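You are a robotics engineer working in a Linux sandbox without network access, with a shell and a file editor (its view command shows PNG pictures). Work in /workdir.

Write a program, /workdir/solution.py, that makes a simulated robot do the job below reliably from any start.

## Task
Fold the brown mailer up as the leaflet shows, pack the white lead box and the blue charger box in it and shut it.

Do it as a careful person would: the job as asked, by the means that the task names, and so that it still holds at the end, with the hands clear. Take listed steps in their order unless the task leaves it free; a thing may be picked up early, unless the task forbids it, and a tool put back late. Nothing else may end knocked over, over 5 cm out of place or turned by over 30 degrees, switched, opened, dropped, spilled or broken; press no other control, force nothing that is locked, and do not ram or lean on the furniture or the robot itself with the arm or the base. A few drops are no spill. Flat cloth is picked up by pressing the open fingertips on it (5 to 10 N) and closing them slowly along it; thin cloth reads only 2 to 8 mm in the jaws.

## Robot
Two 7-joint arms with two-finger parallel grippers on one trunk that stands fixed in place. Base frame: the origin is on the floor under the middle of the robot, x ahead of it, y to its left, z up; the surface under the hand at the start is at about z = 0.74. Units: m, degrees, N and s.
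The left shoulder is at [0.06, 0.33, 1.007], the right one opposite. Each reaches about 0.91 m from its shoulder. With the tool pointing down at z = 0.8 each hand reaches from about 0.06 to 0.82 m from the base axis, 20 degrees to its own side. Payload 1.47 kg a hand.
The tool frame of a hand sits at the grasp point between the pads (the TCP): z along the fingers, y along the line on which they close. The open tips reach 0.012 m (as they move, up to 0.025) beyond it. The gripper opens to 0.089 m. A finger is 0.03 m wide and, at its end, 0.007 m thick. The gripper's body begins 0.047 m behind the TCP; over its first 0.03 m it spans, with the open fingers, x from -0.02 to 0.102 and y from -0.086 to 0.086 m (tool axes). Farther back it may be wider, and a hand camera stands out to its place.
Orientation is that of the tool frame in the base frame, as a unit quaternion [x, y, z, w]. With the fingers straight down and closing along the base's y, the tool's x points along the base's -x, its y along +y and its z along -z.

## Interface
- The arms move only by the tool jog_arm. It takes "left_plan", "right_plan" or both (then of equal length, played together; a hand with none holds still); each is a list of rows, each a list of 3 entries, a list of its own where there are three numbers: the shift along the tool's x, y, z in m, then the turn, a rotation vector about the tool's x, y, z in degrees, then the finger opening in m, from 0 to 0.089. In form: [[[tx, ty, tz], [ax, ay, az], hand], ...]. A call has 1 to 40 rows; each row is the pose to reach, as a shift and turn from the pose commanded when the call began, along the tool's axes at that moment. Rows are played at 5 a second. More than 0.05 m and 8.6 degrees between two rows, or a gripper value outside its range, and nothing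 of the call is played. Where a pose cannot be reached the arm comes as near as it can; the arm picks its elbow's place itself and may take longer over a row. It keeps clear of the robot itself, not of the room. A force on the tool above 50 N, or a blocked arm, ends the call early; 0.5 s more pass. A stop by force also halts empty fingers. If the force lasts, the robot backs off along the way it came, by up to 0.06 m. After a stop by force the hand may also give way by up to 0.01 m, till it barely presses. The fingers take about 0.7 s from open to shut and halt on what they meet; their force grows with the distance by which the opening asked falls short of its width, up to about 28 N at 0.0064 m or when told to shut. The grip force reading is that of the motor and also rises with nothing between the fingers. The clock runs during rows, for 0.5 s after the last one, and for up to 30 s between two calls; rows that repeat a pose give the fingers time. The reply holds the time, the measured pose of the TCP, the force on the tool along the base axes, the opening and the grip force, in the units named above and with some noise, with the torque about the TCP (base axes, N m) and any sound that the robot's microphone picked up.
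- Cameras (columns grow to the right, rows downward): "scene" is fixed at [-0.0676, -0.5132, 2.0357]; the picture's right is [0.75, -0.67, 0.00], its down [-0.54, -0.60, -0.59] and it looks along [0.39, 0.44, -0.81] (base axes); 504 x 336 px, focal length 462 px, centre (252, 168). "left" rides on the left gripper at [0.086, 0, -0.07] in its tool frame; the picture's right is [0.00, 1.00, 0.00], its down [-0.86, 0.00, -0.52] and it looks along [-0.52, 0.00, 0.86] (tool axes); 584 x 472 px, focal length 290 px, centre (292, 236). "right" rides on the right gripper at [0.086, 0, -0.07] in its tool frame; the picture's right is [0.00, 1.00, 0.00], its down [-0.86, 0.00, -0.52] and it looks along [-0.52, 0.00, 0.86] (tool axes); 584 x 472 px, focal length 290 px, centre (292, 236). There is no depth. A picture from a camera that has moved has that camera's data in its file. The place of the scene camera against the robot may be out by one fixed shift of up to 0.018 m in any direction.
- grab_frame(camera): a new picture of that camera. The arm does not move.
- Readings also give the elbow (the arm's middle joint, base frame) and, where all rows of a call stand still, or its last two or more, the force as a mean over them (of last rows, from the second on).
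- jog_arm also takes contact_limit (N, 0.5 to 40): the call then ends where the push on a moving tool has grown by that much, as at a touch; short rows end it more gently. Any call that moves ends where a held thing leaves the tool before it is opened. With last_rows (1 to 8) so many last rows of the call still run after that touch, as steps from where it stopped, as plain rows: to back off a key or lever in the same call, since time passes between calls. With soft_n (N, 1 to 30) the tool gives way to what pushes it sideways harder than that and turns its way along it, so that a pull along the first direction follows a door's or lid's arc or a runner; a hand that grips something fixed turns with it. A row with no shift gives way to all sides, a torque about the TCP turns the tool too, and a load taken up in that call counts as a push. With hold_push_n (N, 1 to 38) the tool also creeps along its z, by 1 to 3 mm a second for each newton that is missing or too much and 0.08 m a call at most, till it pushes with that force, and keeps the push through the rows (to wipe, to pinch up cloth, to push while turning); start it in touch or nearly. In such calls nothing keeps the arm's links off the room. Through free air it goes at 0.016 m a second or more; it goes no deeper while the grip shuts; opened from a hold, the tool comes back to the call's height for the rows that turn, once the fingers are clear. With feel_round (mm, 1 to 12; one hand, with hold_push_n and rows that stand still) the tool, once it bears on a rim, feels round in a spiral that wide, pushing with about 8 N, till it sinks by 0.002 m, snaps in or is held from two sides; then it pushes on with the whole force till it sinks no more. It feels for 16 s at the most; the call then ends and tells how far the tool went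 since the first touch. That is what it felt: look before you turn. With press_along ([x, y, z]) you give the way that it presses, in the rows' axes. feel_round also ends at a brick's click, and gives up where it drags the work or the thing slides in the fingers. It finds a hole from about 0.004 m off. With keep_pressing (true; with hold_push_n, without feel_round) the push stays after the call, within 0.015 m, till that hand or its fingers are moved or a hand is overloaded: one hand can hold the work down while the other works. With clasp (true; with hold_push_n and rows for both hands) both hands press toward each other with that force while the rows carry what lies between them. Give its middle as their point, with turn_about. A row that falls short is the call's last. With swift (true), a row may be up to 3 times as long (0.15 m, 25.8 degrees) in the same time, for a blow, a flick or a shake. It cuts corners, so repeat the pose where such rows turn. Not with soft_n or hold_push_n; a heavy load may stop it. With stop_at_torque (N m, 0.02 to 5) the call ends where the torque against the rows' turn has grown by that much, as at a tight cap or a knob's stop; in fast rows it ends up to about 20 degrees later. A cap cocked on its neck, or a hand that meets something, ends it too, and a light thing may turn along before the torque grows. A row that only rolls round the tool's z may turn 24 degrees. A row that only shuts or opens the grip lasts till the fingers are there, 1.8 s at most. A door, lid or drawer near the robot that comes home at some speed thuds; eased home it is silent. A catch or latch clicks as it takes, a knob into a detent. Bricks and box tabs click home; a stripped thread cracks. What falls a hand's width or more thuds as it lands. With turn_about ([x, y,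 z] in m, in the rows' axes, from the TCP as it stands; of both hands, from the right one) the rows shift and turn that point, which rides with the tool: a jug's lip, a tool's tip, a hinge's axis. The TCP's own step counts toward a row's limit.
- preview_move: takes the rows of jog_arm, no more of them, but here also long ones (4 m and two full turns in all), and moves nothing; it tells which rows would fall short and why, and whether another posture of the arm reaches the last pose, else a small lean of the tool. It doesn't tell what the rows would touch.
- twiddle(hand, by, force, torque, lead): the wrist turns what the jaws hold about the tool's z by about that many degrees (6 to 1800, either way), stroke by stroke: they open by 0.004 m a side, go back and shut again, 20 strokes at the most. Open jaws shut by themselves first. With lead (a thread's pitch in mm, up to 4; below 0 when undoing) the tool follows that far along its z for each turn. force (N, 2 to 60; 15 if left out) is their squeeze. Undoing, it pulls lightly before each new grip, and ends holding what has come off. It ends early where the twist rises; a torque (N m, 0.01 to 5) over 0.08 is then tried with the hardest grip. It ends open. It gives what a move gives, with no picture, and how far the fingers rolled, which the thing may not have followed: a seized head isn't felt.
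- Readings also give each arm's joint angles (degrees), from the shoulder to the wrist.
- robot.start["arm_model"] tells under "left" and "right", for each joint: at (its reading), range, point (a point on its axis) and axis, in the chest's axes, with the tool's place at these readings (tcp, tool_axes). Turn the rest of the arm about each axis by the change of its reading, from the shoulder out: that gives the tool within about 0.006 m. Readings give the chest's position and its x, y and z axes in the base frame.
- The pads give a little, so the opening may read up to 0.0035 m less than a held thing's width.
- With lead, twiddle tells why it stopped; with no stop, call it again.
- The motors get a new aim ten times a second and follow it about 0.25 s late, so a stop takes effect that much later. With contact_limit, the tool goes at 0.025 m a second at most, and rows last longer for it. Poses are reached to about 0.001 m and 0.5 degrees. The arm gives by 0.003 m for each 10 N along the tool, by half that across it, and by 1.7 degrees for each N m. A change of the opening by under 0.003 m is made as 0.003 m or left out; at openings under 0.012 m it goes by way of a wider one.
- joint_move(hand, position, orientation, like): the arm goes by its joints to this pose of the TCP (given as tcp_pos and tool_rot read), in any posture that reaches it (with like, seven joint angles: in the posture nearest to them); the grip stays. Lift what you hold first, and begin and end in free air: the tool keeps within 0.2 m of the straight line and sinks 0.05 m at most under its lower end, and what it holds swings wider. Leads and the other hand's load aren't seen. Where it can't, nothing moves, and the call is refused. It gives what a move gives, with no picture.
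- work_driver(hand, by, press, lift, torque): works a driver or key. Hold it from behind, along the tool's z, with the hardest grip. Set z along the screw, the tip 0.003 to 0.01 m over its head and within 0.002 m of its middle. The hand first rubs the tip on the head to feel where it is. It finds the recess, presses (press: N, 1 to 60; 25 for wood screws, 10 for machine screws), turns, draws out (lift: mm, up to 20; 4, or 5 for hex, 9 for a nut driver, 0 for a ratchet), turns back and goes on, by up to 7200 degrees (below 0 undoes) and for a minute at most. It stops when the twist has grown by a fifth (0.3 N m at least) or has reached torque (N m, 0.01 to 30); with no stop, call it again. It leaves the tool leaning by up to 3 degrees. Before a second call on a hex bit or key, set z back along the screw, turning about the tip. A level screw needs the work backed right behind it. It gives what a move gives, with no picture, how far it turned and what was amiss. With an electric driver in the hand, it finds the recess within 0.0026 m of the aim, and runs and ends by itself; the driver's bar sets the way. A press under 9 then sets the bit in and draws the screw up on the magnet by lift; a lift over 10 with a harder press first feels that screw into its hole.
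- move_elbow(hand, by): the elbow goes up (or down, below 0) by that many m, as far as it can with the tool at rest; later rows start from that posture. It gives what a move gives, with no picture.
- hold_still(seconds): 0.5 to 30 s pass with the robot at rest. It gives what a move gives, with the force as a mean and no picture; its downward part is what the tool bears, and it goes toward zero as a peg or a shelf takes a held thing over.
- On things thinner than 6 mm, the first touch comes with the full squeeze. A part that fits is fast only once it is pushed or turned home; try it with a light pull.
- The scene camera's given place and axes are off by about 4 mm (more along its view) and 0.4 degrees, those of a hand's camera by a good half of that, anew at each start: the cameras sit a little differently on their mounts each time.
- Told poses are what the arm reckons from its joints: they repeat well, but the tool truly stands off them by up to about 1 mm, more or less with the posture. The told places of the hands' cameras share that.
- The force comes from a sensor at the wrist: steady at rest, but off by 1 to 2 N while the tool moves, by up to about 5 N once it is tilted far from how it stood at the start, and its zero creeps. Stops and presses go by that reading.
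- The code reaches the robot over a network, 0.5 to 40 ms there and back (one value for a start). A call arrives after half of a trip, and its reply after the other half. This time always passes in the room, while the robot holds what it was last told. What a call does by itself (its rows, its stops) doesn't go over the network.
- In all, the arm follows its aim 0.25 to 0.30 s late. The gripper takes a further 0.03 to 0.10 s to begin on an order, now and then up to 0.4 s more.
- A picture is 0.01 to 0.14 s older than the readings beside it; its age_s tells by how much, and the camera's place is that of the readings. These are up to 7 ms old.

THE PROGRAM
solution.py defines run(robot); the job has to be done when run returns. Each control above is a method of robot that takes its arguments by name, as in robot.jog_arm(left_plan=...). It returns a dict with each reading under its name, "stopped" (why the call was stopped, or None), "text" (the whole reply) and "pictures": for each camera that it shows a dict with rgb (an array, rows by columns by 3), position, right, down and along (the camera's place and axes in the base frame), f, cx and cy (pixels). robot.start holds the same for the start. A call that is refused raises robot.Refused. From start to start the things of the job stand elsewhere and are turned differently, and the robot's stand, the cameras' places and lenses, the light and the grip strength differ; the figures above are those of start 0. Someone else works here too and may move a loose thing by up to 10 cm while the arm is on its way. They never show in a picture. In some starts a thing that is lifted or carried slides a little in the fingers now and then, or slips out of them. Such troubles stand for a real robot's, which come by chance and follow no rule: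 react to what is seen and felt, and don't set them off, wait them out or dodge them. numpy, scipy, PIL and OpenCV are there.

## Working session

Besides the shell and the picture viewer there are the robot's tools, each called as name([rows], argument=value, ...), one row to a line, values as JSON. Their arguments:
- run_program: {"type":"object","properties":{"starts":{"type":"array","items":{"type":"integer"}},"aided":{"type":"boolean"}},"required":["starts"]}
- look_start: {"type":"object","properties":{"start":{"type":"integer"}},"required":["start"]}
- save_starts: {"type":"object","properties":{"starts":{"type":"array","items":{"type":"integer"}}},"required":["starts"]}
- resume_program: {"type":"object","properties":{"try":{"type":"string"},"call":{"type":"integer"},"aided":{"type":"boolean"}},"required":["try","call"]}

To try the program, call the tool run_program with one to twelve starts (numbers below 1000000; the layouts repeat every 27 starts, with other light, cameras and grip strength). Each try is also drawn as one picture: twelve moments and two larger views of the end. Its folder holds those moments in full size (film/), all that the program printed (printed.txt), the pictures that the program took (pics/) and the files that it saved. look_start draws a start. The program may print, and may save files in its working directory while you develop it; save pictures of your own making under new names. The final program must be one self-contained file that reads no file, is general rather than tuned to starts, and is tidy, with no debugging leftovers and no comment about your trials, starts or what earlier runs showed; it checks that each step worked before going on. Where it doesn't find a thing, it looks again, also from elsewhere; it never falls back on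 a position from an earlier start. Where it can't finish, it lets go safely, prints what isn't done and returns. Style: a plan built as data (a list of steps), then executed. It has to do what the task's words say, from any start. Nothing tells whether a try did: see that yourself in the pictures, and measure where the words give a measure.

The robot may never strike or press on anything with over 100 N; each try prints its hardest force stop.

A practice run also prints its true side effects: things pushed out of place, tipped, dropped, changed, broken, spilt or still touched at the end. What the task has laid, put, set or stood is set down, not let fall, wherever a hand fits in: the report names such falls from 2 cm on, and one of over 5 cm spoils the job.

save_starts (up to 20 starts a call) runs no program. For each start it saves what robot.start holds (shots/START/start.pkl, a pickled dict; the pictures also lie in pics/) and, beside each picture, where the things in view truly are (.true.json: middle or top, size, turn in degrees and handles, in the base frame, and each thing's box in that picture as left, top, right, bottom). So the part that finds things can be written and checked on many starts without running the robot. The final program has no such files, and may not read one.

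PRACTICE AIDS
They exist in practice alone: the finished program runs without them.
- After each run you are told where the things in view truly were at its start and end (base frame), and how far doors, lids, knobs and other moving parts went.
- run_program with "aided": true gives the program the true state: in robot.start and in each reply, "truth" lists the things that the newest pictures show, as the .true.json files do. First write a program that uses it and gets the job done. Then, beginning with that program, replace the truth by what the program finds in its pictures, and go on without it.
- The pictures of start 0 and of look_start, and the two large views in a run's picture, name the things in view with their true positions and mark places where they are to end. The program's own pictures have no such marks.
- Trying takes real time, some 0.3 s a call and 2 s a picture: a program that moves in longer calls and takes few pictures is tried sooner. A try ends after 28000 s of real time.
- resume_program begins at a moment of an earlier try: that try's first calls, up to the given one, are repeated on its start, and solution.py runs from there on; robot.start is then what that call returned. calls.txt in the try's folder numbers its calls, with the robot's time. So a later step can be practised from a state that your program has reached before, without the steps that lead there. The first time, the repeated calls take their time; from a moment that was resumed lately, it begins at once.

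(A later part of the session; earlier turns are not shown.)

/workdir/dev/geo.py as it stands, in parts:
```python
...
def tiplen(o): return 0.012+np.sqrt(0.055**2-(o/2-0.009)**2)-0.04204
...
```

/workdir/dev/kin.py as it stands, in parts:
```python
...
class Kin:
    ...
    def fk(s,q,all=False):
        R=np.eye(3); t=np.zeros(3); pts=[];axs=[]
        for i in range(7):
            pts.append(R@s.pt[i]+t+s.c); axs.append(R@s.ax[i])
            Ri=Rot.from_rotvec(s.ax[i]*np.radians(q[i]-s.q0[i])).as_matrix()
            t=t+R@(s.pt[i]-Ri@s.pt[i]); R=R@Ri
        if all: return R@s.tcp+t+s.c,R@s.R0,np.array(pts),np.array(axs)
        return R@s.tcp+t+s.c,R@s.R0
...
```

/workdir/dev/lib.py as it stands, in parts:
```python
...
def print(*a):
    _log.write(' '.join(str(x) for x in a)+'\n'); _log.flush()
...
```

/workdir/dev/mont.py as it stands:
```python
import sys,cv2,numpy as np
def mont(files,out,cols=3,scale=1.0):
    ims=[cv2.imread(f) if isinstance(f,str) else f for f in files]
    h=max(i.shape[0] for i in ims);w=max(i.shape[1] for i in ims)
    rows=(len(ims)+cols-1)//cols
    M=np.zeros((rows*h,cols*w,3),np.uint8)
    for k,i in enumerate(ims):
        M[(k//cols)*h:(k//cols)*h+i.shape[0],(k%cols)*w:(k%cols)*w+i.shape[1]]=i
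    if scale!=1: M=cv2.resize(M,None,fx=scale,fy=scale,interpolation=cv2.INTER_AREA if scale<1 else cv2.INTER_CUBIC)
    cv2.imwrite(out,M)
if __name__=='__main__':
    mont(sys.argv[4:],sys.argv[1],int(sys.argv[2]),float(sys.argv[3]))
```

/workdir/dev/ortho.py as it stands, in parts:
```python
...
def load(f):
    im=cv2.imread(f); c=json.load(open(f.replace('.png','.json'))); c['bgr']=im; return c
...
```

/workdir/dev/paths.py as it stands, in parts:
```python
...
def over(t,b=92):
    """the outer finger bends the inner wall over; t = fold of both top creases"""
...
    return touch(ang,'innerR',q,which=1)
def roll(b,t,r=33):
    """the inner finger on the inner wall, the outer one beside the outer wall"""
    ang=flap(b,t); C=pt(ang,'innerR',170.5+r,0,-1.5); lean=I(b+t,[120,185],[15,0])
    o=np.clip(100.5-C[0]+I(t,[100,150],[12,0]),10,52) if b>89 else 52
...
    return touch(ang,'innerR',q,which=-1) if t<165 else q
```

```bash
cd /workdir; dev/L | cut -c1-220 | grep -v ANG
```

```text
/workdir/runs/041_start0/
  snap scene bearR=84 fearR=86 fearL=86 bearL=86 lid=3 MOVED [-11. 424.] 1 tilt0
frame [0.424, 0.011, 0.741] -89.0
t276  l[-97.5  -0.3  69. ] e[-0.5 -0.3  0.4] F[-0.1 -0.2  1.3] o83 j[0, 6, 32, 126]   front=69 back=64
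t278  l[-97.7  -0.4  67.4] e[-0.7 -0.4  0.3] F[-0.  -0.4  1. ] o71 j[-1, 5, 32, 123]   front=73 back=69
t279  l[-97.3   0.3  65.6] e[-0.3  0.3  0.5] F[-0.3 -0.5  1.8] o59 j[-2, 4, 32, 121]   front=76 back=74
t280  l[-97.1   0.9  63.6] e[-0.1  0.9  1. ] F[ 0.2 -0.   4.1] o49 j[-2, 3, 32, 119]   
t281  l[-97.5   0.8  60.3] e[-0.5  0.8  0.7] F[0.1 0.5 2.9] o35 j[-2, 1, 32, 117]   front=85 back=77
t283  l[-97.1   0.4  58.1] e[-0.1  0.4  2. ] F[-0.2 -0.2  4.1] o27 j[-2, 0, 33, 116]   front=89
t286  l[-97.8  -0.7  42.8] e[  2.1   3.8 -13.4] F[-2.3 -2.2 20.8] o30 j[-2, 3, 32, 118]   fearL=84 front=92 back=92
t287  l[-98.1  -0.8  42.8] e[1.  1.1 0. ] F[-0.  -0.4 20.6] o30 j[-2, 2, 32, 118]   
  snap scene 
  snap left 
frame [0.424, 0.011, 0.742] -89.0
t303  r[213.3  -1.    2.9] e[1.6 0.5 1.1] F[ 3.8 -1.4  6.5] o46 j[118, -34, -108, -134] |l F[ 0.  0. 20.]   bearL=84
t305  r[213.4  -1.    2.8] e[1.6 0.6 1. ] F[ 3.7 -1.4  6.3] o46 j[118, -33, -108, -134] |l F[ 0.  0. 20.]   
floor 0.1 edge [-0.9  0.6 -0.2]
t308  r[209.8  -0.8  13.1] e[-3.4  0.1 -1.3] F[ 6.3 -0.8  0.4] o46 j[106, -32, -110, -132] |l F[-0.  0. 21.]   
t309  r[212.    2.3  17.6] e[ 2.3  0.2 -0.2] F[ 5.6 -0.4  0.5] o46 j[109, -26, -113, -123] |l F[-0. -0. 20.]   innerR=2 topR=2
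t312  r[208.4   0.5  30.7] e[-0.1 -0.8  0.6] F[ 3.4 -0.7  0.4] o45 j[99, -49, -101, -143] |l F[-1. -0. 21.]   innerR=6 topR=7 outerR=2
t314  r[201.3   0.4  59.3] e[-0.6  0.4  0.6] F[ 0.4 -0.7  0.8] o45 j[93, -59, -97, -151] |l F[-0.  0. 20.]   innerR=-0 topR=-0
t318  r[ 78.1  -0.4 127.9] e[-0.1 -0.4 -0.4] F[-0.1 -0.4  0.4] o45 j[108, -22, -72, -116] |l F[-0.  1. 20.]   
t320  r[ 40.   -0.1 118. ] e[0.2 0.3 0.1] F[ 0.3 -0.5  0.2] o45 j[122, -15, -83, -117] |l F[-1.  0. 20.]   
t322  r[17.5 -1.  88.6] e[-0.  -0.5 -0.1] F[ 0.1 -0.5  0.3] o45 j[146, -15, -107, -114] |l F[-1.  0. 20.]   
t323  r[17.9 -0.7 52.9] e[ 0.8 -0.   0.1] F[-0.1 -0.7  0.6] o45 j[158, -20, -122, -105] |l F[-1.  0. 20.]   outerR=0
  wait 5 [-0.  -0.7  0.5] outerR=0.3 topR=-0.4 innerR=-0.3 fearR=85.9 bearR=83.7
t332  r[132.2   0.1 156. ] e[-1.1  0.5 -0.3] F[-0.  -0.3  0.1] o45 j[90, -32, -60, -123] |l F[-1.  0. 20.]   
  wait 1 [ 0.1 -0.4  0.3] outerR=0.3 topR=-0.4 innerR=-0.3 fearR=85.9 bearR=83.7
```

```bash
cd /workdir; python3 dev/mont.py dev/m.png 2 1 $(ls runs/041_start0/pics/*.png | tail -1) runs/041_start0/film/03*; cat > /tmp/k.py <<'E'
import sys; sys.path.insert(0,'/workdir/dev')
import pickle,numpy as np
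from kin import *; from paths import *
np.set_printoptions(precision=0,suppress=True,linewidth=200)
S=pickle.load(open('/workdir/shots/0/start.pkl','rb')); K=Kin(S,'right'); M=rot([0,0,1],-90)
def sol(q,xc,j3):
    R=M@Rof(q); p=np.array([xc,0,.74])+M@q[:3]/1000-R[:,2]*tiplen(q[6]/1000)
    f=lambda j:np.r_[K.fk(j)[0]-p,.3*Rot.from_matrix(R@K.fk(j)[1].T).as_rotvec(),(j[2]-j3)*.002]
    r=least_squares(f,[20-j3*.9,25,j3,135,-10,40,110-q[5]]); return r.x,r.cost
for xc in (.37,.43):
  for n,q in (('lift0',P((213,0,3),7,0,270,44)),('lift40',P((200,0,55),35,0,270,44)),('over',over(90)),('roll',roll(91,150))):
    print(xc,n,*[sol(q,xc,j3)[0] for j3 in (0,60,90,110)])
E
python3 /tmp/k.py
```

```text
0.37 lift0 [  19.   -1.   -0.  159.   19.   20. -179.] [ -40.   -1.   60.  159.   22.   21. -180.] [ -78.   11.   90.  159.  -14.   20. -155.] [ -92.    2.  110.  159.   14.   20. -175.]
0.37 lift40 [   4.   -7.    0.  157.   57.   43. -223.] [ -56.  -13.   60.  156.   65.   53. -229.] [-101.   47.   90.  160.  -26.   28. -164.] [-109.   21.  110.  160.   32.   30. -205.]
0.37 over [  45.   -3.   -0.  150.   -6.   16. -129.] [ -13.   -5.   60.  150.    8.   16. -139.] [ -39.  -30.   89.  145.   59.   31. -176.] [ -67.    7.  110.  149.  -24.   18. -116.]
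0.37 roll [  40.   -1.   -0.  153.  -24.   20. -118.] [ -19.   -3.   60.  153.  -18.   19. -123.] [ -42.  -19.   90.  152.   26.   21. -154.] [ -71.    3.  110.  152.  -31.   22. -113.]
0.43 lift0 [  16.    8.    0.  147.   17.   24. -180.] [ -50.   17.   60.  147.  -20.   24. -153.] [ -74.   93.   90.  140.  -89.   86. -114.] [ -91.  -27.  110.  143.   56.   39. -207.]
0.43 lift40 [   3.    3.    0.  145.   55.   44. -222.] [ -57.    6.   60.  146.   50.   41. -218.] [ -86.   23.   88.  150.   24.   30. -199.] [-108.  -10.  110.  144.   62.   52. -226.]
0.43 over [  40.    5.   -0.  141.   -0.   17. -139.] [ -22.   10.   60.  140.  -23.   19. -122.] [ -50.   -0.   90.  144.   -0.   18. -140.] [ -67.  -16.  110.  139.   36.   22. -166.]
0.43 roll [  35.    6.    0.  144.  -21.   21. -126.] [ -27.   13.   60.  142.  -44.   27. -110.] [-47.  66.  90. 137. -86.  72. -89.] [ -70.  -21.  110.  143.   29.   22. -163.]
```

View /workdir/dev/m.png

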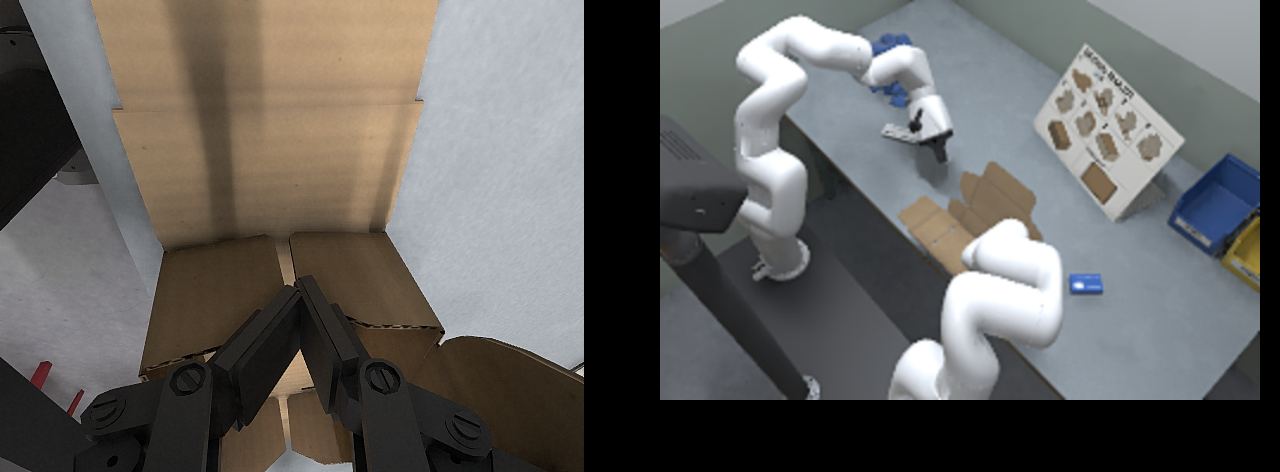

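```bash
cd /workdir; ls; ls dev; wc -l dev/*.py; cat dev/geo.py
```

```text
dev
pics
runs
shots
solution.py
start0
L
__pycache__
base.py
e1.py
e2.py
ex.py
geo.py
kin.py
lib.py
m.png
mont.py
ortho.py
p1.py
p2.py
p3.py
paths.py
steps.py
   98 dev/base.py
   19 dev/e1.py
   20 dev/e2.py
    4 dev/ex.py
  103 dev/geo.py
   28 dev/kin.py
  124 dev/lib.py
   12 dev/mont.py
   12 dev/ortho.py
   26 dev/p1.py
   18 dev/p2.py
   17 dev/p3.py
   84 dev/paths.py
   66 dev/steps.py
  631 total
import numpy as np,cv2
from scipy.spatial.transform import Rotation as Rot
def unit(v):
    v=np.asarray(v,float); return v/np.linalg.norm(v)
def rot(axis,deg): return Rot.from_rotvec(unit(axis)*np.radians(deg)).as_matrix()
def frame(z,x=None,y=None):
    z=unit(z)
    if x is not None:
        x=np.asarray(x,float); x=unit(x-z*(x@z)); y=np.cross(z,x)
    else:
        y=np.asarray(y,float); y=unit(y-z*(y@z)); x=np.cross(y,z)
    return np.column_stack([x,y,z])
def sind(a): return np.sin(np.radians(a))
def cosd(a): return np.cos(np.radians(a))
def tiplen(o): return 0.012+np.sqrt(0.055**2-(o/2-0.009)**2)-0.04204
def rect(a,b,c,d): return [(a,c),(b,c),(b,d),(a,d)]
PAN={'base':(None,None,None,rect(-98,98,-59,59)),
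 'front':('base',(0,-59),(-1,0),rect(-95.3,95.3,-124,-59)),
 'back':('base',(0,59),(1,0),rect(-95.3,95.3,59,123.3)),
 'lid':('back',(0,123.3),(1,0),rect(-88,88,123.3,238.5)),
 'tuck':('lid',(0,238.5),(1,0),[(-83,238.5),(83,238.5),(83,276),(77,290),(62,297),(-62,297),(-77,290),(-83,276)])}
for n,g in (('L',-1),('R',1)):
    m=lambda P:[(g*a,b) for a,b in P]
    PAN['fear'+n]=('front',(g*95.3,0),(0,-g),m([(95.3,-62),(147,-62),(151,-66),(151,-107),(128,-121.5),(95.3,-121.5)]))
    PAN['bear'+n]=('back',(g*95.3,0),(0,-g),m([(95.3,62),(147,62),(151,66),(151,107),(128,121),(95.3,121)]))
    PAN['outer'+n]=('base',(g*98,0),(0,-g),m(rect(98,163.5,-61,61)))
    PAN['top'+n]=('outer'+n,(g*163.5,0),(0,-g),m(rect(163.5,170.5,-57,57)))
    PAN['inner'+n]=('top'+n,(g*170.5,0),(0,-g),m([(170.5,-57),(235,-54),(235,54),(170.5,57)]))
    PAN['wing'+n]=('lid',(g*87.5,0),(0,-g),m([(87.5,125),(100,127),(120,140),(135,158),(145,174),(145,212),(87.5,232)]))
def poses(ang):
    T={}
    for k,(par,piv,ax,poly) in PAN.items():
        if par is None: T[k]=(np.eye(3),np.array([0,0,1.5])); continue
        R,t=T[par]; r=rot([*ax,0],ang.get(k,0)); p=np.array([*piv,0.])
        T[k]=(R@r,t+R@(p-r@p))
    return T
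def pt(ang,k,u,v,w=0):
    R,t=poses(ang)[k]; return R@[u,v,w]+t
def boxpts(lo,hi,d=5):
    g=[np.linspace(a,b,max(2,int(np.ceil((b-a)/d))+1)) for a,b in zip(lo,hi)]
    P=np.stack(np.meshgrid(*g,indexing='ij'),-1); m=np.ones(P.shape[:3],bool); m[1:-1,1:-1,1:-1]=False
    return P[m]
_c={}
def grip(o):
    """points (mm) in tool axes from the middle of the tips; label 0 tip,1 finger,2 rest"""
    o=round(o)
    if o in _c: return _c[o]
    tl=tiplen(o/1000)*1000; h=o/2; A=[];L=[]
    def add(P,l,sym=False):
        A.append(P);L.append(np.full(len(P),l))
        if sym: add(P*[1,-1,1],l)
    add(boxpts((-15,h,-12),(15,h+6,0),3),0,1); add(boxpts((-15,h,-42),(15,h+12.5,-12),4),1,1)
    def bar(a,b,r,xw):
        for t in np.linspace(0,1,9):
            c=np.array(a)*(1-t)+np.array(b)*t; add(boxpts((-xw,c[0]-r,c[1]-r),(xw,c[0]+r,c[1]+r),8),2,1)
    bar((h+9,-44),(h+22,-58),4.5,13); bar((h+9,-46),(20,-76-tl),4,15)
    k=np.interp(o,[0,45,89],[46,68,82]),np.interp(o,[0,45,89],[-38,-48,-66])-tl
    bar((h+24,-59),k,4,8); bar(k,(35,-91-tl),4,8)
    th=np.linspace(0,2*np.pi,40,endpoint=False); sq=lambda c:np.sign(c)*abs(c)**.5
    for z in np.arange(-43,-151,-6):
        f=(-43-z)/107; e=.5+.4*f
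        add(np.c_[(25+12*f)*np.sign(np.cos(th))*abs(np.cos(th))**e,(50-8*f)*np.sign(np.sin(th))*abs(np.sin(th))**e,th*0+z-tl],2)
    add(boxpts((-22,-46,-44-tl),(22,46,-43-tl),7),2)
    for z in np.arange(-156,-290,-10): add(np.c_[40*np.cos(th),40*np.sin(th),th*0+z-tl],2)
    add(boxpts((-57,-17,-116-tl),(-33,17,-78-tl),8),2)
    add(boxpts((-12,-14,-12),(12,14,12),6)@rot([0,1,0],-31).T+[92,0,-80-tl],2)
    add(np.linspace([37,0,-120-tl],[85,0,-88-tl],10),2)
    _c[o]=(np.vstack(A),np.concatenate(L)); return _c[o]
def polydist(P2,poly):
    a=np.array(poly,float); b=np.roll(a,-1,0); d=b-a
    r=P2[:,None]-a; t=np.clip((r*d).sum(-1)/(d*d).sum(-1),0,1)
    D=np.linalg.norm(r-t[...,None]*d,axis=-1).min(1); c=d[:,0]*r[...,1]-d[:,1]*r[...,0]
    return np.where((c>=0).all(1)|(c<=0).all(1),0,D)
def clear(ang,tip,R,o,minlab=0,skip=(),table=True):
    G,L=grip(o); P=G[L>=minlab]@R.T+tip; out={}
    for k,(Rk,t) in poses(ang).items():
        if k in skip: continue
        Q=(P-t)@Rk; near=abs(Q[:,2])<40
        if near.any(): Q=Q[near]; out[k]=float(np.hypot(polydist(Q[:,:2],PAN[k][3]),Q[:,2]).min()-1.5)
    if table: out['table']=float(P[:,2].min())
    return out
def worst(d,n=2): return [(k,round(v,1)) for k,v in sorted(d.items(),key=lambda a:a[1])[:n]]
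def hh(a,b):
    from scipy.spatial import cKDTree
    P=grip(a[2])[0]@a[1].T+a[0]; Q=grip(b[2])[0]@b[1].T+b[0]
    return float(cKDTree(P).query(Q)[0].min())
def draw(ang,hands,views=((0,90),(0,0),(90,0)),S=420,k=.8):
    ims=[]
    for az,el in views:
        V=rot([1,0,0],-(90-el))@rot([0,0,1],-az); im=np.full((S,S,3),255,'u1')
        pr=lambda P:((P-[0,20,90])@V.T*[k,-k,1])[:,:2]+S/2
        for n,(R,t) in poses(ang).items():
            P=np.c_[PAN[n][3],np.zeros(len(PAN[n][3]))]@R.T+t; cv2.polylines(im,[pr(P).astype('i4')],1,(0,100,160),1)
        for (tip,R,o),c in zip(hands,((200,0,0),(0,140,0))):
            for x,y in pr(grip(o)[0]@R.T+tip).astype(int):
                if 0<=x<S and 0<=y<S: im[y,x]=c
        ims.append(im)
    return np.hstack(ims)
def tool(az,lean,camaz):
    """body leans by 'lean' toward azimuth az (deg from +u), camera toward azimuth camaz"""
    R=frame([0,0,-1],x=[cosd(camaz),sind(camaz),0]); return rot([-sind(az),cosd(az),0],lean)@R
def low(R,o):
    G,L=grip(o); return (G[L<2]@R.T)[:,2].min()
```

```bash
cd /workdir; cat dev/paths.py; cat dev/lib.py
```

```text
from geo import *
def Rof(q): return tool(np.degrees(np.arctan2(q[4],q[3])),np.hypot(q[3],q[4]),q[5])
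def P(p,out=0,back=0,cam=270,o=0,off=(0,0,0)):
    q=np.array([*p,out,back,cam,o],float); q[:3]-=Rof(q)@np.asarray(off,float); return q
def mir(h,q):
    if h=='right': return q
    q=np.array(q,float); q[...,0]*=-1; q[...,3]*=-1; q[...,5]=540-q[...,5]; return q
def sh(q,u=0,v=0,z=0): return q+[u,v,z,0,0,0,0]
def rest(q,z=0):
    """lowest finger corner at height z"""
    q=q.copy(); q[2]=z-low(Rof(q),q[6]); return q
def touch(ang,k,q,side=-1,gap=0,which=0):
    R,t=poses(ang)[k]; G,L=grip(q[6]); G=G[(L<2)&(G[:,1]*Rof(q)[0,1]*which>=0)]@Rof(q).T
    Q=(G+q[:3]-t)@R; m=polydist(Q[:,:2],PAN[k][3])<1.
    if not m.any(): return q
    d=(Q[m,2]*side).min()-1.5-gap
    return q-np.r_[R[:,2]*side*d,0,0,0,0]
def front_old(b,od=2,below=14):
    if b<75: return rest(P((25,-59-(65-od)*cosd(b),0),out=20,off=(-15,0,0)),max(-5,65*sind(b)-below))
    q=rest(P((25+(b-75)*.4,-59-55*cosd(b),0),out=20,off=(-15,0,0)),53*sind(b)); return touch({'front':b},'front',q)
def back_old(b,od=5,below=12):
    r=166-od if b<=90 else 166-od-(b-90)*.1
    return rest(P((108,59+r*cosd(b),0),out=33,back=-11.4*max(0,cosd(b)),cam=270-19*max(0,cosd(b)),off=(15,0,0)),max(0,166*sind(b)-below*np.interp(b,[90,140],[1,1.3])))
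def ear(k,a,wall=78):
    s=1 if k=='bearR' else -1; ang={"front":wall,"back":wall,k:a}; A=[0,30,60,90,120,150,165]
    if s>0: o=[np.interp(a,A,x) for x in ([50,50,47,35,30,20,10],[20,7,-11,-25,-27,-32,-38],[240,233,230,240,240,250,260])]
    else: o=[10,0,270]
    q=P(pt(ang,k,95.3+np.interp(a,[0,90,150],[38,36,42]),s*(59+22),-8),*o); q[2]=22 if s>0 else 32
    return touch(ang,k,q)
def side_old(b,od=4,below=14):
    """shut fingers at the edge of the flap, b degrees round the outer crease"""
    r=137-od-np.interp(b,[0,25,90],[0,1.5,2])
    return rest(P((98+r*cosd(b),-3,0),10*cosd(b)*0,-8*min(1,b/30),180,off=(15,0,0)),max(0,137*sind(b)-below))
def over_old(t):
    """pressing the inner wall over the ears, t = fold of the wall top"""
    ang={'outerR':91,'topR':t}; r=np.interp(t,[0,90],[48,30])
    q=P(pt(ang,'innerR',170.5+r,-3,-1.5),0,-8,180+90*min(1,t/70)); q[0]+=np.interp(t,[0,70,90],[15,6,6])
    return touch(ang,'innerR',q)
def roll_old(a,r=30):
    """straddling: a = fold of the inner wall"""
    lead=91-r*cosd(a)-1.5*sind(a); z=67-r*sind(a)+1.5*cosd(a); trail=100
    return P(((lead+trail)/2,-3,z),0,-8,o=trail-lead)
I=np.interp
def fromR(p,R,cam,o):
    up=-R[:,2]; lean=np.degrees(np.arccos(np.clip(up[2],-1,1))); az=np.arctan2(up[1],up[0])
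    x=rot([-np.sin(az),np.cos(az),0],-lean)@R[:,0]; c=np.degrees(np.arctan2(x[1],x[0]))
    return np.array([*p,lean*np.cos(az),lean*np.sin(az),c+360*round((cam-c)/360),o])
class Edge:
    """a free edge of the flat blank: point, outward normal, way the flap lies, radius, camera azimuth"""
    def __init__(s,E,az,fold,R,cam):
        s.E=np.array([*E,0.]); s.az=az; s.fold=fold; s.n=np.array([cosd(az),sind(az),0]); s.f=np.array([cosd(fold),sind(fold),0]); s.R=R; s.cam=cam
    def pose(s,b,lean=12,od=0,depth=0,o=24,side=0,yaw=0):
        Z=np.array([0,0,1.]); d=s.f*cosd(b)+Z*sind(b); m=s.f*sind(b)-Z*cosd(b)
        C=s.E-s.f*s.R+1.5*Z+(s.R-od)*d+1.5*m
        x=rot(np.cross(s.f,Z),b)@[cosd(s.cam),sind(s.cam),0]; up=s.n*sind(lean)+Z*cosd(lean)
        up=unit(up-x*(up@x)); R=frame(-up,x=x); y=np.sign(R[:,1]@s.n)
        R=rot(R[:,1]*y,side)@R; R=rot(Z,yaw)@R
        C=C-depth*(d if b+lean>90 else up)+s.n*15*abs(sind(yaw))
        C=C+m*15*abs(R[:,0]@m)*np.clip((b+lean-80)/20,0,1)
        return fromR(C-R[:,1]*y*o/2,R,s.cam,o)
    def walk(s,b,way):
        '''roll, yaw and depth that step the pad down past the edge'''
        h=s.R*sind(min(b,90)); roll=I(h,[0,10,13,26],[0,13,13,0]); t=15*np.tan(np.radians(roll))
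        return way*roll,way*I(h,[10,13,20,30],[4,-4,-4,0]),-.7+(t if h<13 else 6.93-t)
FRONT=Edge((40,-124),270,270,65,0)
WING=Edge((110,224.2),71,90,165.2,-19)
SIDE=Edge((235,0),0,0,137,270)
def front(b,od=0):
    r,y,d=FRONT.walk(b,-1); return FRONT.pose(b,I(b,[0,9,60,90,134],[7,20,20,10,0]),od,d+I(b,[45,80],[0,4]),36,r-I(b,[45,100],[0,20]),y)
def back(b,od=0,o=66,deep=0):
    r,y,d=WING.walk(b,1); return WING.pose(b,I(b,[0,3.3,25,60,138],[5,12,12,22,-10]),od,deep or d+I(b,[40,65],[0,7]),o,r+I(b,[50,80],[0,4]),y)
def side(b,od=0):
    r,y,d=SIDE.walk(b,1); return SIDE.pose(b,I(b,[0,4.2,22,55,90],[6,19,35,30,8]),od,d+I(b,[22,40,70,90],[0,14,14,7]),44,r+I(b,[45,80],[0,13]),y)
def flap(b,t): return {'outerR':b,'topR':t/2,'innerR':t/2}
def over(t,b=92):
    """the outer finger bends the inner wall over; t = fold of both top creases"""
    ang=flap(b,t); q=P(pt(ang,'innerR',221,0,-1.5),I(t,[0,120],[8,12]),-13,270,44,off=(0,-22-I(t,[0,90,120],[0,3,6]),0))
    return touch(ang,'innerR',q,which=1)
def roll(b,t,r=33):
    """the inner finger on the inner wall, the outer one beside the outer wall"""
    ang=flap(b,t); C=pt(ang,'innerR',170.5+r,0,-1.5); lean=I(b+t,[120,185],[15,0])
    o=np.clip(100.5-C[0]+I(t,[100,150],[12,0]),10,52) if b>89 else 52
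    q=P(C,lean,-13,270,o,off=(0,o/2+I(b+t,[120,180,200],[6,3,0]),0))
    return touch(ang,'innerR',q,which=-1) if t<165 else q
import numpy as np, cv2, os, json, pickle
from scipy.spatial.transform import Rotation as Rot
from geo import *
from paths import *
np.set_printoptions(precision=1,suppress=True,linewidth=200)
H=('left','right'); SG={'left':-1,'right':1}; OTHER={'left':'right','right':'left'}
_log=open('log.txt','a')
def print(*a):
    _log.write(' '.join(str(x) for x in a)+'\n'); _log.flush()
SHORT={'front wall':'front','back wall':'back','lid':'lid','tuck flap':'tuck'}
for s_,n_ in (('left','L'),('right','R')):
    for a_,b_ in (('front ear','fear'),('back ear','bear'),('outer wall','outer'),('wall top','top'),('inner wall','inner'),('lid wing','wing')): SHORT[s_+' '+a_]=b_+n_
# a grip pose: [u,v,z (mm, middle of the tips), lean toward u, lean toward v, camera azimuth, opening mm]
def Rof(q):
    return tool(np.degrees(np.arctan2(q[4],q[3])),np.hypot(q[3],q[4]),q[5])
def at(h,p,out=0,back=0,cam=270,o=0,off=(0,0,0),mirror=True):
    """pose given for the right side and mirrored for the left; off: tool point put at p"""
    q=np.array([*p,out,back,cam,o],float); q[:3]-=Rof(q)@np.asarray(off,float)
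    if h=='left': q[0]*=-1; q[3]*=-1; q[5]=540-q[5]
    return q
class Arms:
    def __init__(s,robot):
        s.r=robot; s.last=robot.start; s.p={}; s.R={}; s.o={}; s.ang={}
        for h in H:
            s.sync(h); o=robot.start[h+'_opening']*1000; s.o[h]=0 if o<2 else min(89,o)
        s.setframe([0,0],-90)
    def sync(s,h):
        s.p[h]=np.array(s.last[h+'_tcp_pos']); s.R[h]=Rot.from_quat(s.last[h+'_tool_rot']).as_matrix()
    def setframe(s,c,yaw,z=0.74):
        s.O=np.array([c[0],c[1],z]); s.M=rot([0,0,1],yaw); s.yaw=yaw
    def q(s,h,meas=False):
        p,R,o=s.p[h],s.R[h],s.o[h]
        if meas: p=np.array(s.last[h+'_tcp_pos']); R=Rot.from_quat(s.last[h+'_tool_rot']).as_matrix()
        tip=s.M.T@(p+R[:,2]*tiplen(o/1000)-s.O)*1000; Rm=s.M.T@R; up=-Rm[:,2]
        lean=np.degrees(np.arccos(np.clip(up[2],-1,1))); az=np.arctan2(up[1],up[0])
        x=rot([-np.sin(az),np.cos(az),0],-lean)@Rm[:,0]; cam=np.degrees(np.arctan2(x[1],x[0]))
        guess=(410+(s.last['left_joint angles'][6]) if h=='left' else 130-s.last['right_joint angles'][6])-(s.yaw+90)
        cam+=360*round((guess-cam)/360)
        return np.array([*tip,lean*np.cos(az),lean*np.sin(az),cam,o])
    def tcp(s,q):
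        R=s.M@Rof(q); return s.O+s.M@q[:3]/1000-R[:,2]*tiplen(q[6]/1000),R
    def F(s,h): return s.M.T@s.last[h+'_contact_force']
    def go(s,h,*way,**kw): return s.play(**{h:list(way)},**kw)
    def play(s,left=None,right=None,step=35,astep=7.5,quiet=False,**kw):
        ways={h:w for h,w in (('left',left),('right',right)) if w is not None}
        n=max(len(w) for w in ways.values())
        cur={h:s.q(h) for h in ways}; rows={h:[] for h in ways}
        for i in range(n):
            nxt={h:np.asarray(w[min(i,len(w)-1)],float) for h,w in ways.items()}; m=1
            for h in ways:
                d=nxt[h]-cur[h]; m=max(m,int(np.ceil(np.linalg.norm(d[:3])/step-1e-3)),int(np.ceil(np.linalg.norm(d[3:6])/astep-1e-3)))
            for h in ways: rows[h]+=[cur[h]+(nxt[h]-cur[h])*k/m for k in range(1,m+1)]
            cur=nxt
        N=len(next(iter(rows.values()))); s.stopped=False
        for a in range(0,N,40):
            args={}
            for h in rows:
                args[h+'_plan']=[[list(map(float,s.R[h].T@(p-s.p[h]))),list(map(float,Rot.from_matrix(s.R[h].T@R).as_rotvec(degrees=True))),float(np.clip(q[6]/1000,0,.089))] for q in rows[h][a:a+40] for p,R in [s.tcp(q)]]
            s.last=s.r.jog_arm(**args,**kw)
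            for h in rows: q=rows[h][a:a+40][-1]; s.p[h],s.R[h]=s.tcp(q); s.o[h]=q[6]
            odd=[l for l in s.last['text'].split('\n') if not l.startswith(('left_','right_','time','chest','left joints','right joints','truth','stops so far'))]
            msg=''
            for h in rows:
                msg+=f" {h[0]}{s.q(h,True)[:3]} e{s.q(h,True)[:3]-s.q(h)[:3]} F{s.F(h)} o{s.last[h+'_opening']*1000:.0f} j{[round(s.last[h+'_joint angles'][i]) for i in (0,1,2,6)]}"
            for h in H:
                if h not in rows and np.linalg.norm(s.F(h))>2: msg+=f" |{h[0]} F{s.F(h).round()}"
            odd=[l[:170] for l in odd if 'changed by as much' not in l]
            if not quiet or odd: print('t%.0f'%s.last['time'],msg,'touch' if s.last['stopped'] else '',odd or '',s.state())
            short=any('reach' in l for l in odd)
            for h in rows:
                if s.last['stopped'] or short or 'hold_push_n' in kw or np.linalg.norm(s.F(h))<1.2: s.sync(h)
            if s.last['stopped'] or short:
                s.stopped=True
                if short: raise RuntimeError('short')
                break
        return s.last
    def things(s): return {t['name'].replace('brown mailer ',''):t for t in s.last.get('truth',[])}
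    def state(s):
        T=s.things(); s.ang.update({SHORT[k]:t['now'] for k,t in T.items() if 'now' in t}); m=T.get('brown mailer')
        r=' '.join('%s=%.0f'%(SHORT[k],t['now']) for k,t in T.items() if 'now' in t and abs(t['now']-s.__dict__.setdefault('said',{}).get(k,0))>1.5)
        s.said.update({k:t['now'] for k,t in T.items() if 'now' in t and abs(t['now']-s.said.get(k,0))>1.5}) if T else 0
        if m:
            d=(s.M.T@(m['centre']-s.O)*1000)[:2].round(); dy=round((m['yaw']-s.yaw+180)%360-180)
            if abs(d).max()>1 or dy or m['tilt']: r+=f" MOVED {d} {dy} tilt{m['tilt']}"
        return r
    def snap(s,*cams):
        for c in cams:
            r=s.r.grab_frame(camera=c); s.last={**s.last,'truth':r.get('truth',[])}; print('  snap',c,s.state())
        return r['pictures'][c]
    def reframe(s):
        m=s.things()['brown mailer']; s.setframe(m['centre'],m['yaw']); print('frame',m['centre'],m['yaw'])
    def home(s,*hs):
        D=frame([0,0,-1],x=[1,0,0])
        for h in hs or sorted(H,key=lambda h:SG[h]*s.p[h][1]):
            p=[.42,-SG[h]*.33,1.0]
            s.last=s.r.joint_move(hand=h,position=p,orientation=list(map(float,Rot.from_matrix(D).as_quat())),like=[0,-15,0,125,0,60,0]); s.p[h],s.R[h]=np.array(p),D
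    def down(s,h,q,lim=2.5):
        """lower the pose q (lowest point at z=0 of the table) until it touches; returns the height"""
        q=q.copy(); z=-low(Rof(q),q[6]); q[2]=z+10; s.go(h,q,quiet=True); q[2]=z-4
        s.go(h,q,contact_limit=lim,step=2,quiet=True); return s.q(h)[2]-z
    def press(s,h,n,want=(0,0)):
        """want: sideways force to put on the card"""
        kw=dict(hold_push_n=n,keep_pressing=True,press_along=list(s.R[h].T@[0,0,-1.]))
        d=s.M.T@(np.array([.06,-SG[h]*.33,0])-s.p[h]*[1,1,0]); d=unit(d)[:2]*n*.27+.6*np.array(want); q=s.q(h); d0=d
        s.go(h,*[q+np.r_[d*np.clip((t-4)/4,0,1),0,0,0,0,0] for t in range(1,11)],**kw)
        d=.55*(s.F(h)[:2]+want)
        if np.linalg.norm(d)>1.7: q=s.q(h)+np.r_[d,0,0,0,0,0]; s.go(h,q,q,q,**kw); d0=d0+d
        s.__dict__.setdefault('pre',{})[h]=np.r_[-d0,n*.4]
    def up(s,h,dz=60,**kw):
        q=s.q(h); d=np.r_[s.__dict__.setdefault('pre',{}).pop(h,np.zeros(3)),0,0,0,0]; w=[q+d*k for k in (.3,.6,.9,1.2)] if d.any() else []
        q=q+d; q[2]+=dz; s.go(h,*w,q,q,quiet=True,**kw)
        if s.stopped: s.go(h,q,q,quiet=True,**kw)
        s.sync(h)
    def wait(s,t,*keys,h='right'):
        s.last=s.r.hold_still(seconds=t); s.state(); print('  wait',t,s.F(h),*[f'{k}={s.ang.get(k)}' for k in keys])
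    def mv(s,h,*way,**kw): return s.go(h,*[mir(h,q) for q in way],**kw)
    def me(s,h,meas=False): return mir(h,s.q(h,meas))
    def show(s): s.state(); print('   ANG',' '.join('%s=%.0f'%i for i in s.ang.items() if abs(i[1])>.5))
    def reset(s,h,force=False):
        j=s.last[h+'_joint angles']
        if force or abs(j[2])>35:
            c=s.me(h); cam=float(np.clip(c[5],0,230)); s.mv(h,sh(c,z=max(0,110-c[2])),P((300,0,max(110,min(c[2],150))),cam=cam,o=c[6]),quiet=True)
            R=Rot.from_matrix(s.R[h]).as_quat(); b=np.degrees(np.arctan2(.33+SG[h]*s.p[h][1],s.p[h][0]-.06))
            s.last=s.r.joint_move(hand=h,position=list(map(float,s.p[h])),orientation=list(map(float,R)),like=[b,0,0,135,0,45,b+90-cam]); print('   joints',h,j,'->',s.last[h+'_joint angles'])
```

```bash
cd /workdir; cat dev/steps.py; cat dev/ex.py; cat dev/L; cat solution.py
```

```text
from lib import *
def frame_(A):
    A.reframe(); A.O[2]=.74
def drag(A,c1,yaw1):
    frame_(A); c0=A.O[:2].copy(); y0=A.yaw; c1=np.array(c1)
    n=int(max(np.linalg.norm(c1-c0)/.008,abs(yaw1-y0)/3))+2
    Q={h:mir(h,P((135,0,0),cam=180)) for h in H}
    A.play(**{h:[sh(Q[h],z=40),sh(Q[h],z=10)] for h in H},quiet=True)
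    Q={h:sh(Q[h],z=-2) for h in H}
    A.play(**{h:[Q[h]] for h in H},step=2)
    W={h:[] for h in H}; O,M=A.O,A.M
    for t in (1-np.cos(np.linspace(0,np.pi,n+1)[1:]))/2:
        d=M.T@np.r_[(c1-c0)*t,0]*1000; a=(yaw1-y0)*t; Rz=rot([0,0,1],a)
        for h in H: q=Q[h]; W[h].append(np.r_[Rz@q[:3]+d,(Rz@[*q[3:5],0])[:2],q[5]+a,0])
    A.play(**W); A.setframe(c1,yaw1)
    A.play(**{h:[sh(A.q(h),z=50)] for h in H},quiet=True); frame_(A)
def hold(A,h,q,n=30,want=(0,0),via=110):
    c=A.me(h); A.mv(h,sh(c,z=max(0,via-c[2])),rest(q,via),rest(q,30),quiet=True); z=A.down(h,mir(h,q)); A.press(h,n,want); frame_(A)
def goto(A,h,q,via=110):
    c=A.me(h); A.mv(h,sh(c,z=max(0,via-c[2])),sh(q,z=max(0,via-q[2])),quiet=True)
def push(A,h,d,n): return dict(hold_push_n=n,press_along=list(A.R[h].T@A.M@np.array(d,float)))
def lift(A,h,path,E,n,b0,b1,via=110):
    q=path(0,-8); goto(A,h,q,via); z=A.down(h,mir(h,q)); z=max(z,-2)
    A.mv(h,rest(q,z-.5),quiet=True); q=rest(path(0,2.5),z-1.2); A.mv(h,q,step=2); kw=push(A,h,-E.n*[SG[h],1,1],n)
    A.mv(h,*[q]*8,**kw)
    e=A.me(h)-path(0); e[3:]=0; print('floor %.1f edge'%z,e[:3])
    B=lambda H:np.degrees(np.arcsin(np.array(H)/E.R)); b=0
    for part in (B(np.r_[1:11]),B([10.6,11.2,11.8,12.4,13]),B(np.r_[14.5:27:1.5]),np.linspace(B(28),b0,12)):
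        d=A.me(h)-path(b); d[3:]=0; d[2]=e[2]; b=part[-1]
        A.mv(h,*[path(x)+d for x in part],**push(A,h,-E.n*[SG[h],1,1],n))
    d=A.me(h)-path(b); d[3:]=0
    A.mv(h,*[path(b)+d*I(b,[b0,b0+30],[1,0]) for b in np.arange(b1,b0+1,-4)[::-1]])
def front_wall(A):
    h='right'; hold(A,'left',P((0,35,0),25,10,150),want=(0,-3))
    lift(A,h,front,FRONT,7,40,134,via=60); A.wait(5,'front')
    A.mv(h,*[front(b) for b in (120,105,90,78)],quiet=True); q=sh(front(78),v=-10); q[6]=50; A.mv(h,q,sh(q,z=40)); A.wait(.5,'front')
def back_wall(A):
    h='right'; A.up('left',100); hold(A,'left',P((40,-5,0),20,0,180),25)
    A.reset(h); lift(A,h,back,WING,5.5,35,86); A.wait(4,'back','lid')
    A.mv(h,*[back(b,0,66,14) for b in range(80,25,-6)],quiet=True); A.wait(.5,'back','lid')
    if A.ang['back']<20: raise RuntimeError
    A.up('left',100); hold(A,'left',P((205,0,0),10,0,0,70),20)
    A.mv(h,*[back(b,0,66,14) for b in range(30,143,4)]); A.wait(5,'back','lid')
    A.mv(h,*[back(b,0,66) for b in range(136,65,-6)],quiet=True); A.mv(h,sh(A.me(h),u=60,z=30)); A.wait(.5,'back','lid')

BASE=P((40,0,0),18,0,0)
def ears(A,h,amax=155):
    for k in ('bearR','fearR'):
        n=k[:-1]+h[0].upper(); q=ear(k,-15)
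        if k=='bearR': goto(A,h,sh(q,u=70),150); A.mv(h,sh(q,u=70),q,quiet=True)
        else: goto(A,h,q); A.mv(h,q,quiet=True)
        A.mv(h,*[ear(k,a) for a in np.linspace(0,amax,17)]); A.wait(5,n,'front','back',h=h)
        A.mv(h,*[ear(k,a) for a in np.linspace(amax,70,8)],sh(ear(k,70),u=15),quiet=True); A.wait(.5,n,'front','back',h=h)
def earpin(w,L=42):
    hgt=62.5-(L-32.7)*.63; return 59-L*sind(w)+hgt*cosd(w),1.5+hgt*sind(w)+L*cosd(w)
def pin(A,h):
    def pose(w,dz=0): v,z=earpin(w); return P((97,0,z+dz),I(w,[65,90],[0,8]),-I(w,[78,90],[0,8]),0,min(89,2*v-7))
    q=pose(65); goto(A,h,q,130); A.mv(h,sh(q,z=8),quiet=True); A.mv(h,sh(q,z=-2),step=2)
    for w in range(65,90,5): A.mv(h,pose(w+2.5,-2),pose(w+5,-2)); A.show()
    A.press(h,20); A.snap('scene',h); A.show(); frame_(A)
def side_wall(A,h):
    n=h[0].upper(); K=['outer'+n,'top'+n,'inner'+n,'fear'+n,'bear'+n]
    lift(A,h,side,SIDE,4,22,90)
    for t in (0,40,80): A.mv(h,*[over(x) for x in np.arange(t+8,t+41,8)])
    A.wait(5,*K,h=h)
    A.mv(h,*[over(t,I(t,[60,110],[55,92])) for t in range(110,39,-10)],sh(over(40,55),u=20,z=40)); A.wait(1,*K,h=h)
from steps import *
def run(robot):
    A=Arms(robot); A.snap('scene')
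    frame_(A); pin(A,'left'); A.reset('right'); side_wall(A,'right')
#!/bin/bash
d=$(ls -dt /workdir/runs/*/ | head -1); echo $d; cat $d/log.txt
import sys; sys.path.insert(0,'/workdir/dev')
from ex import run
```

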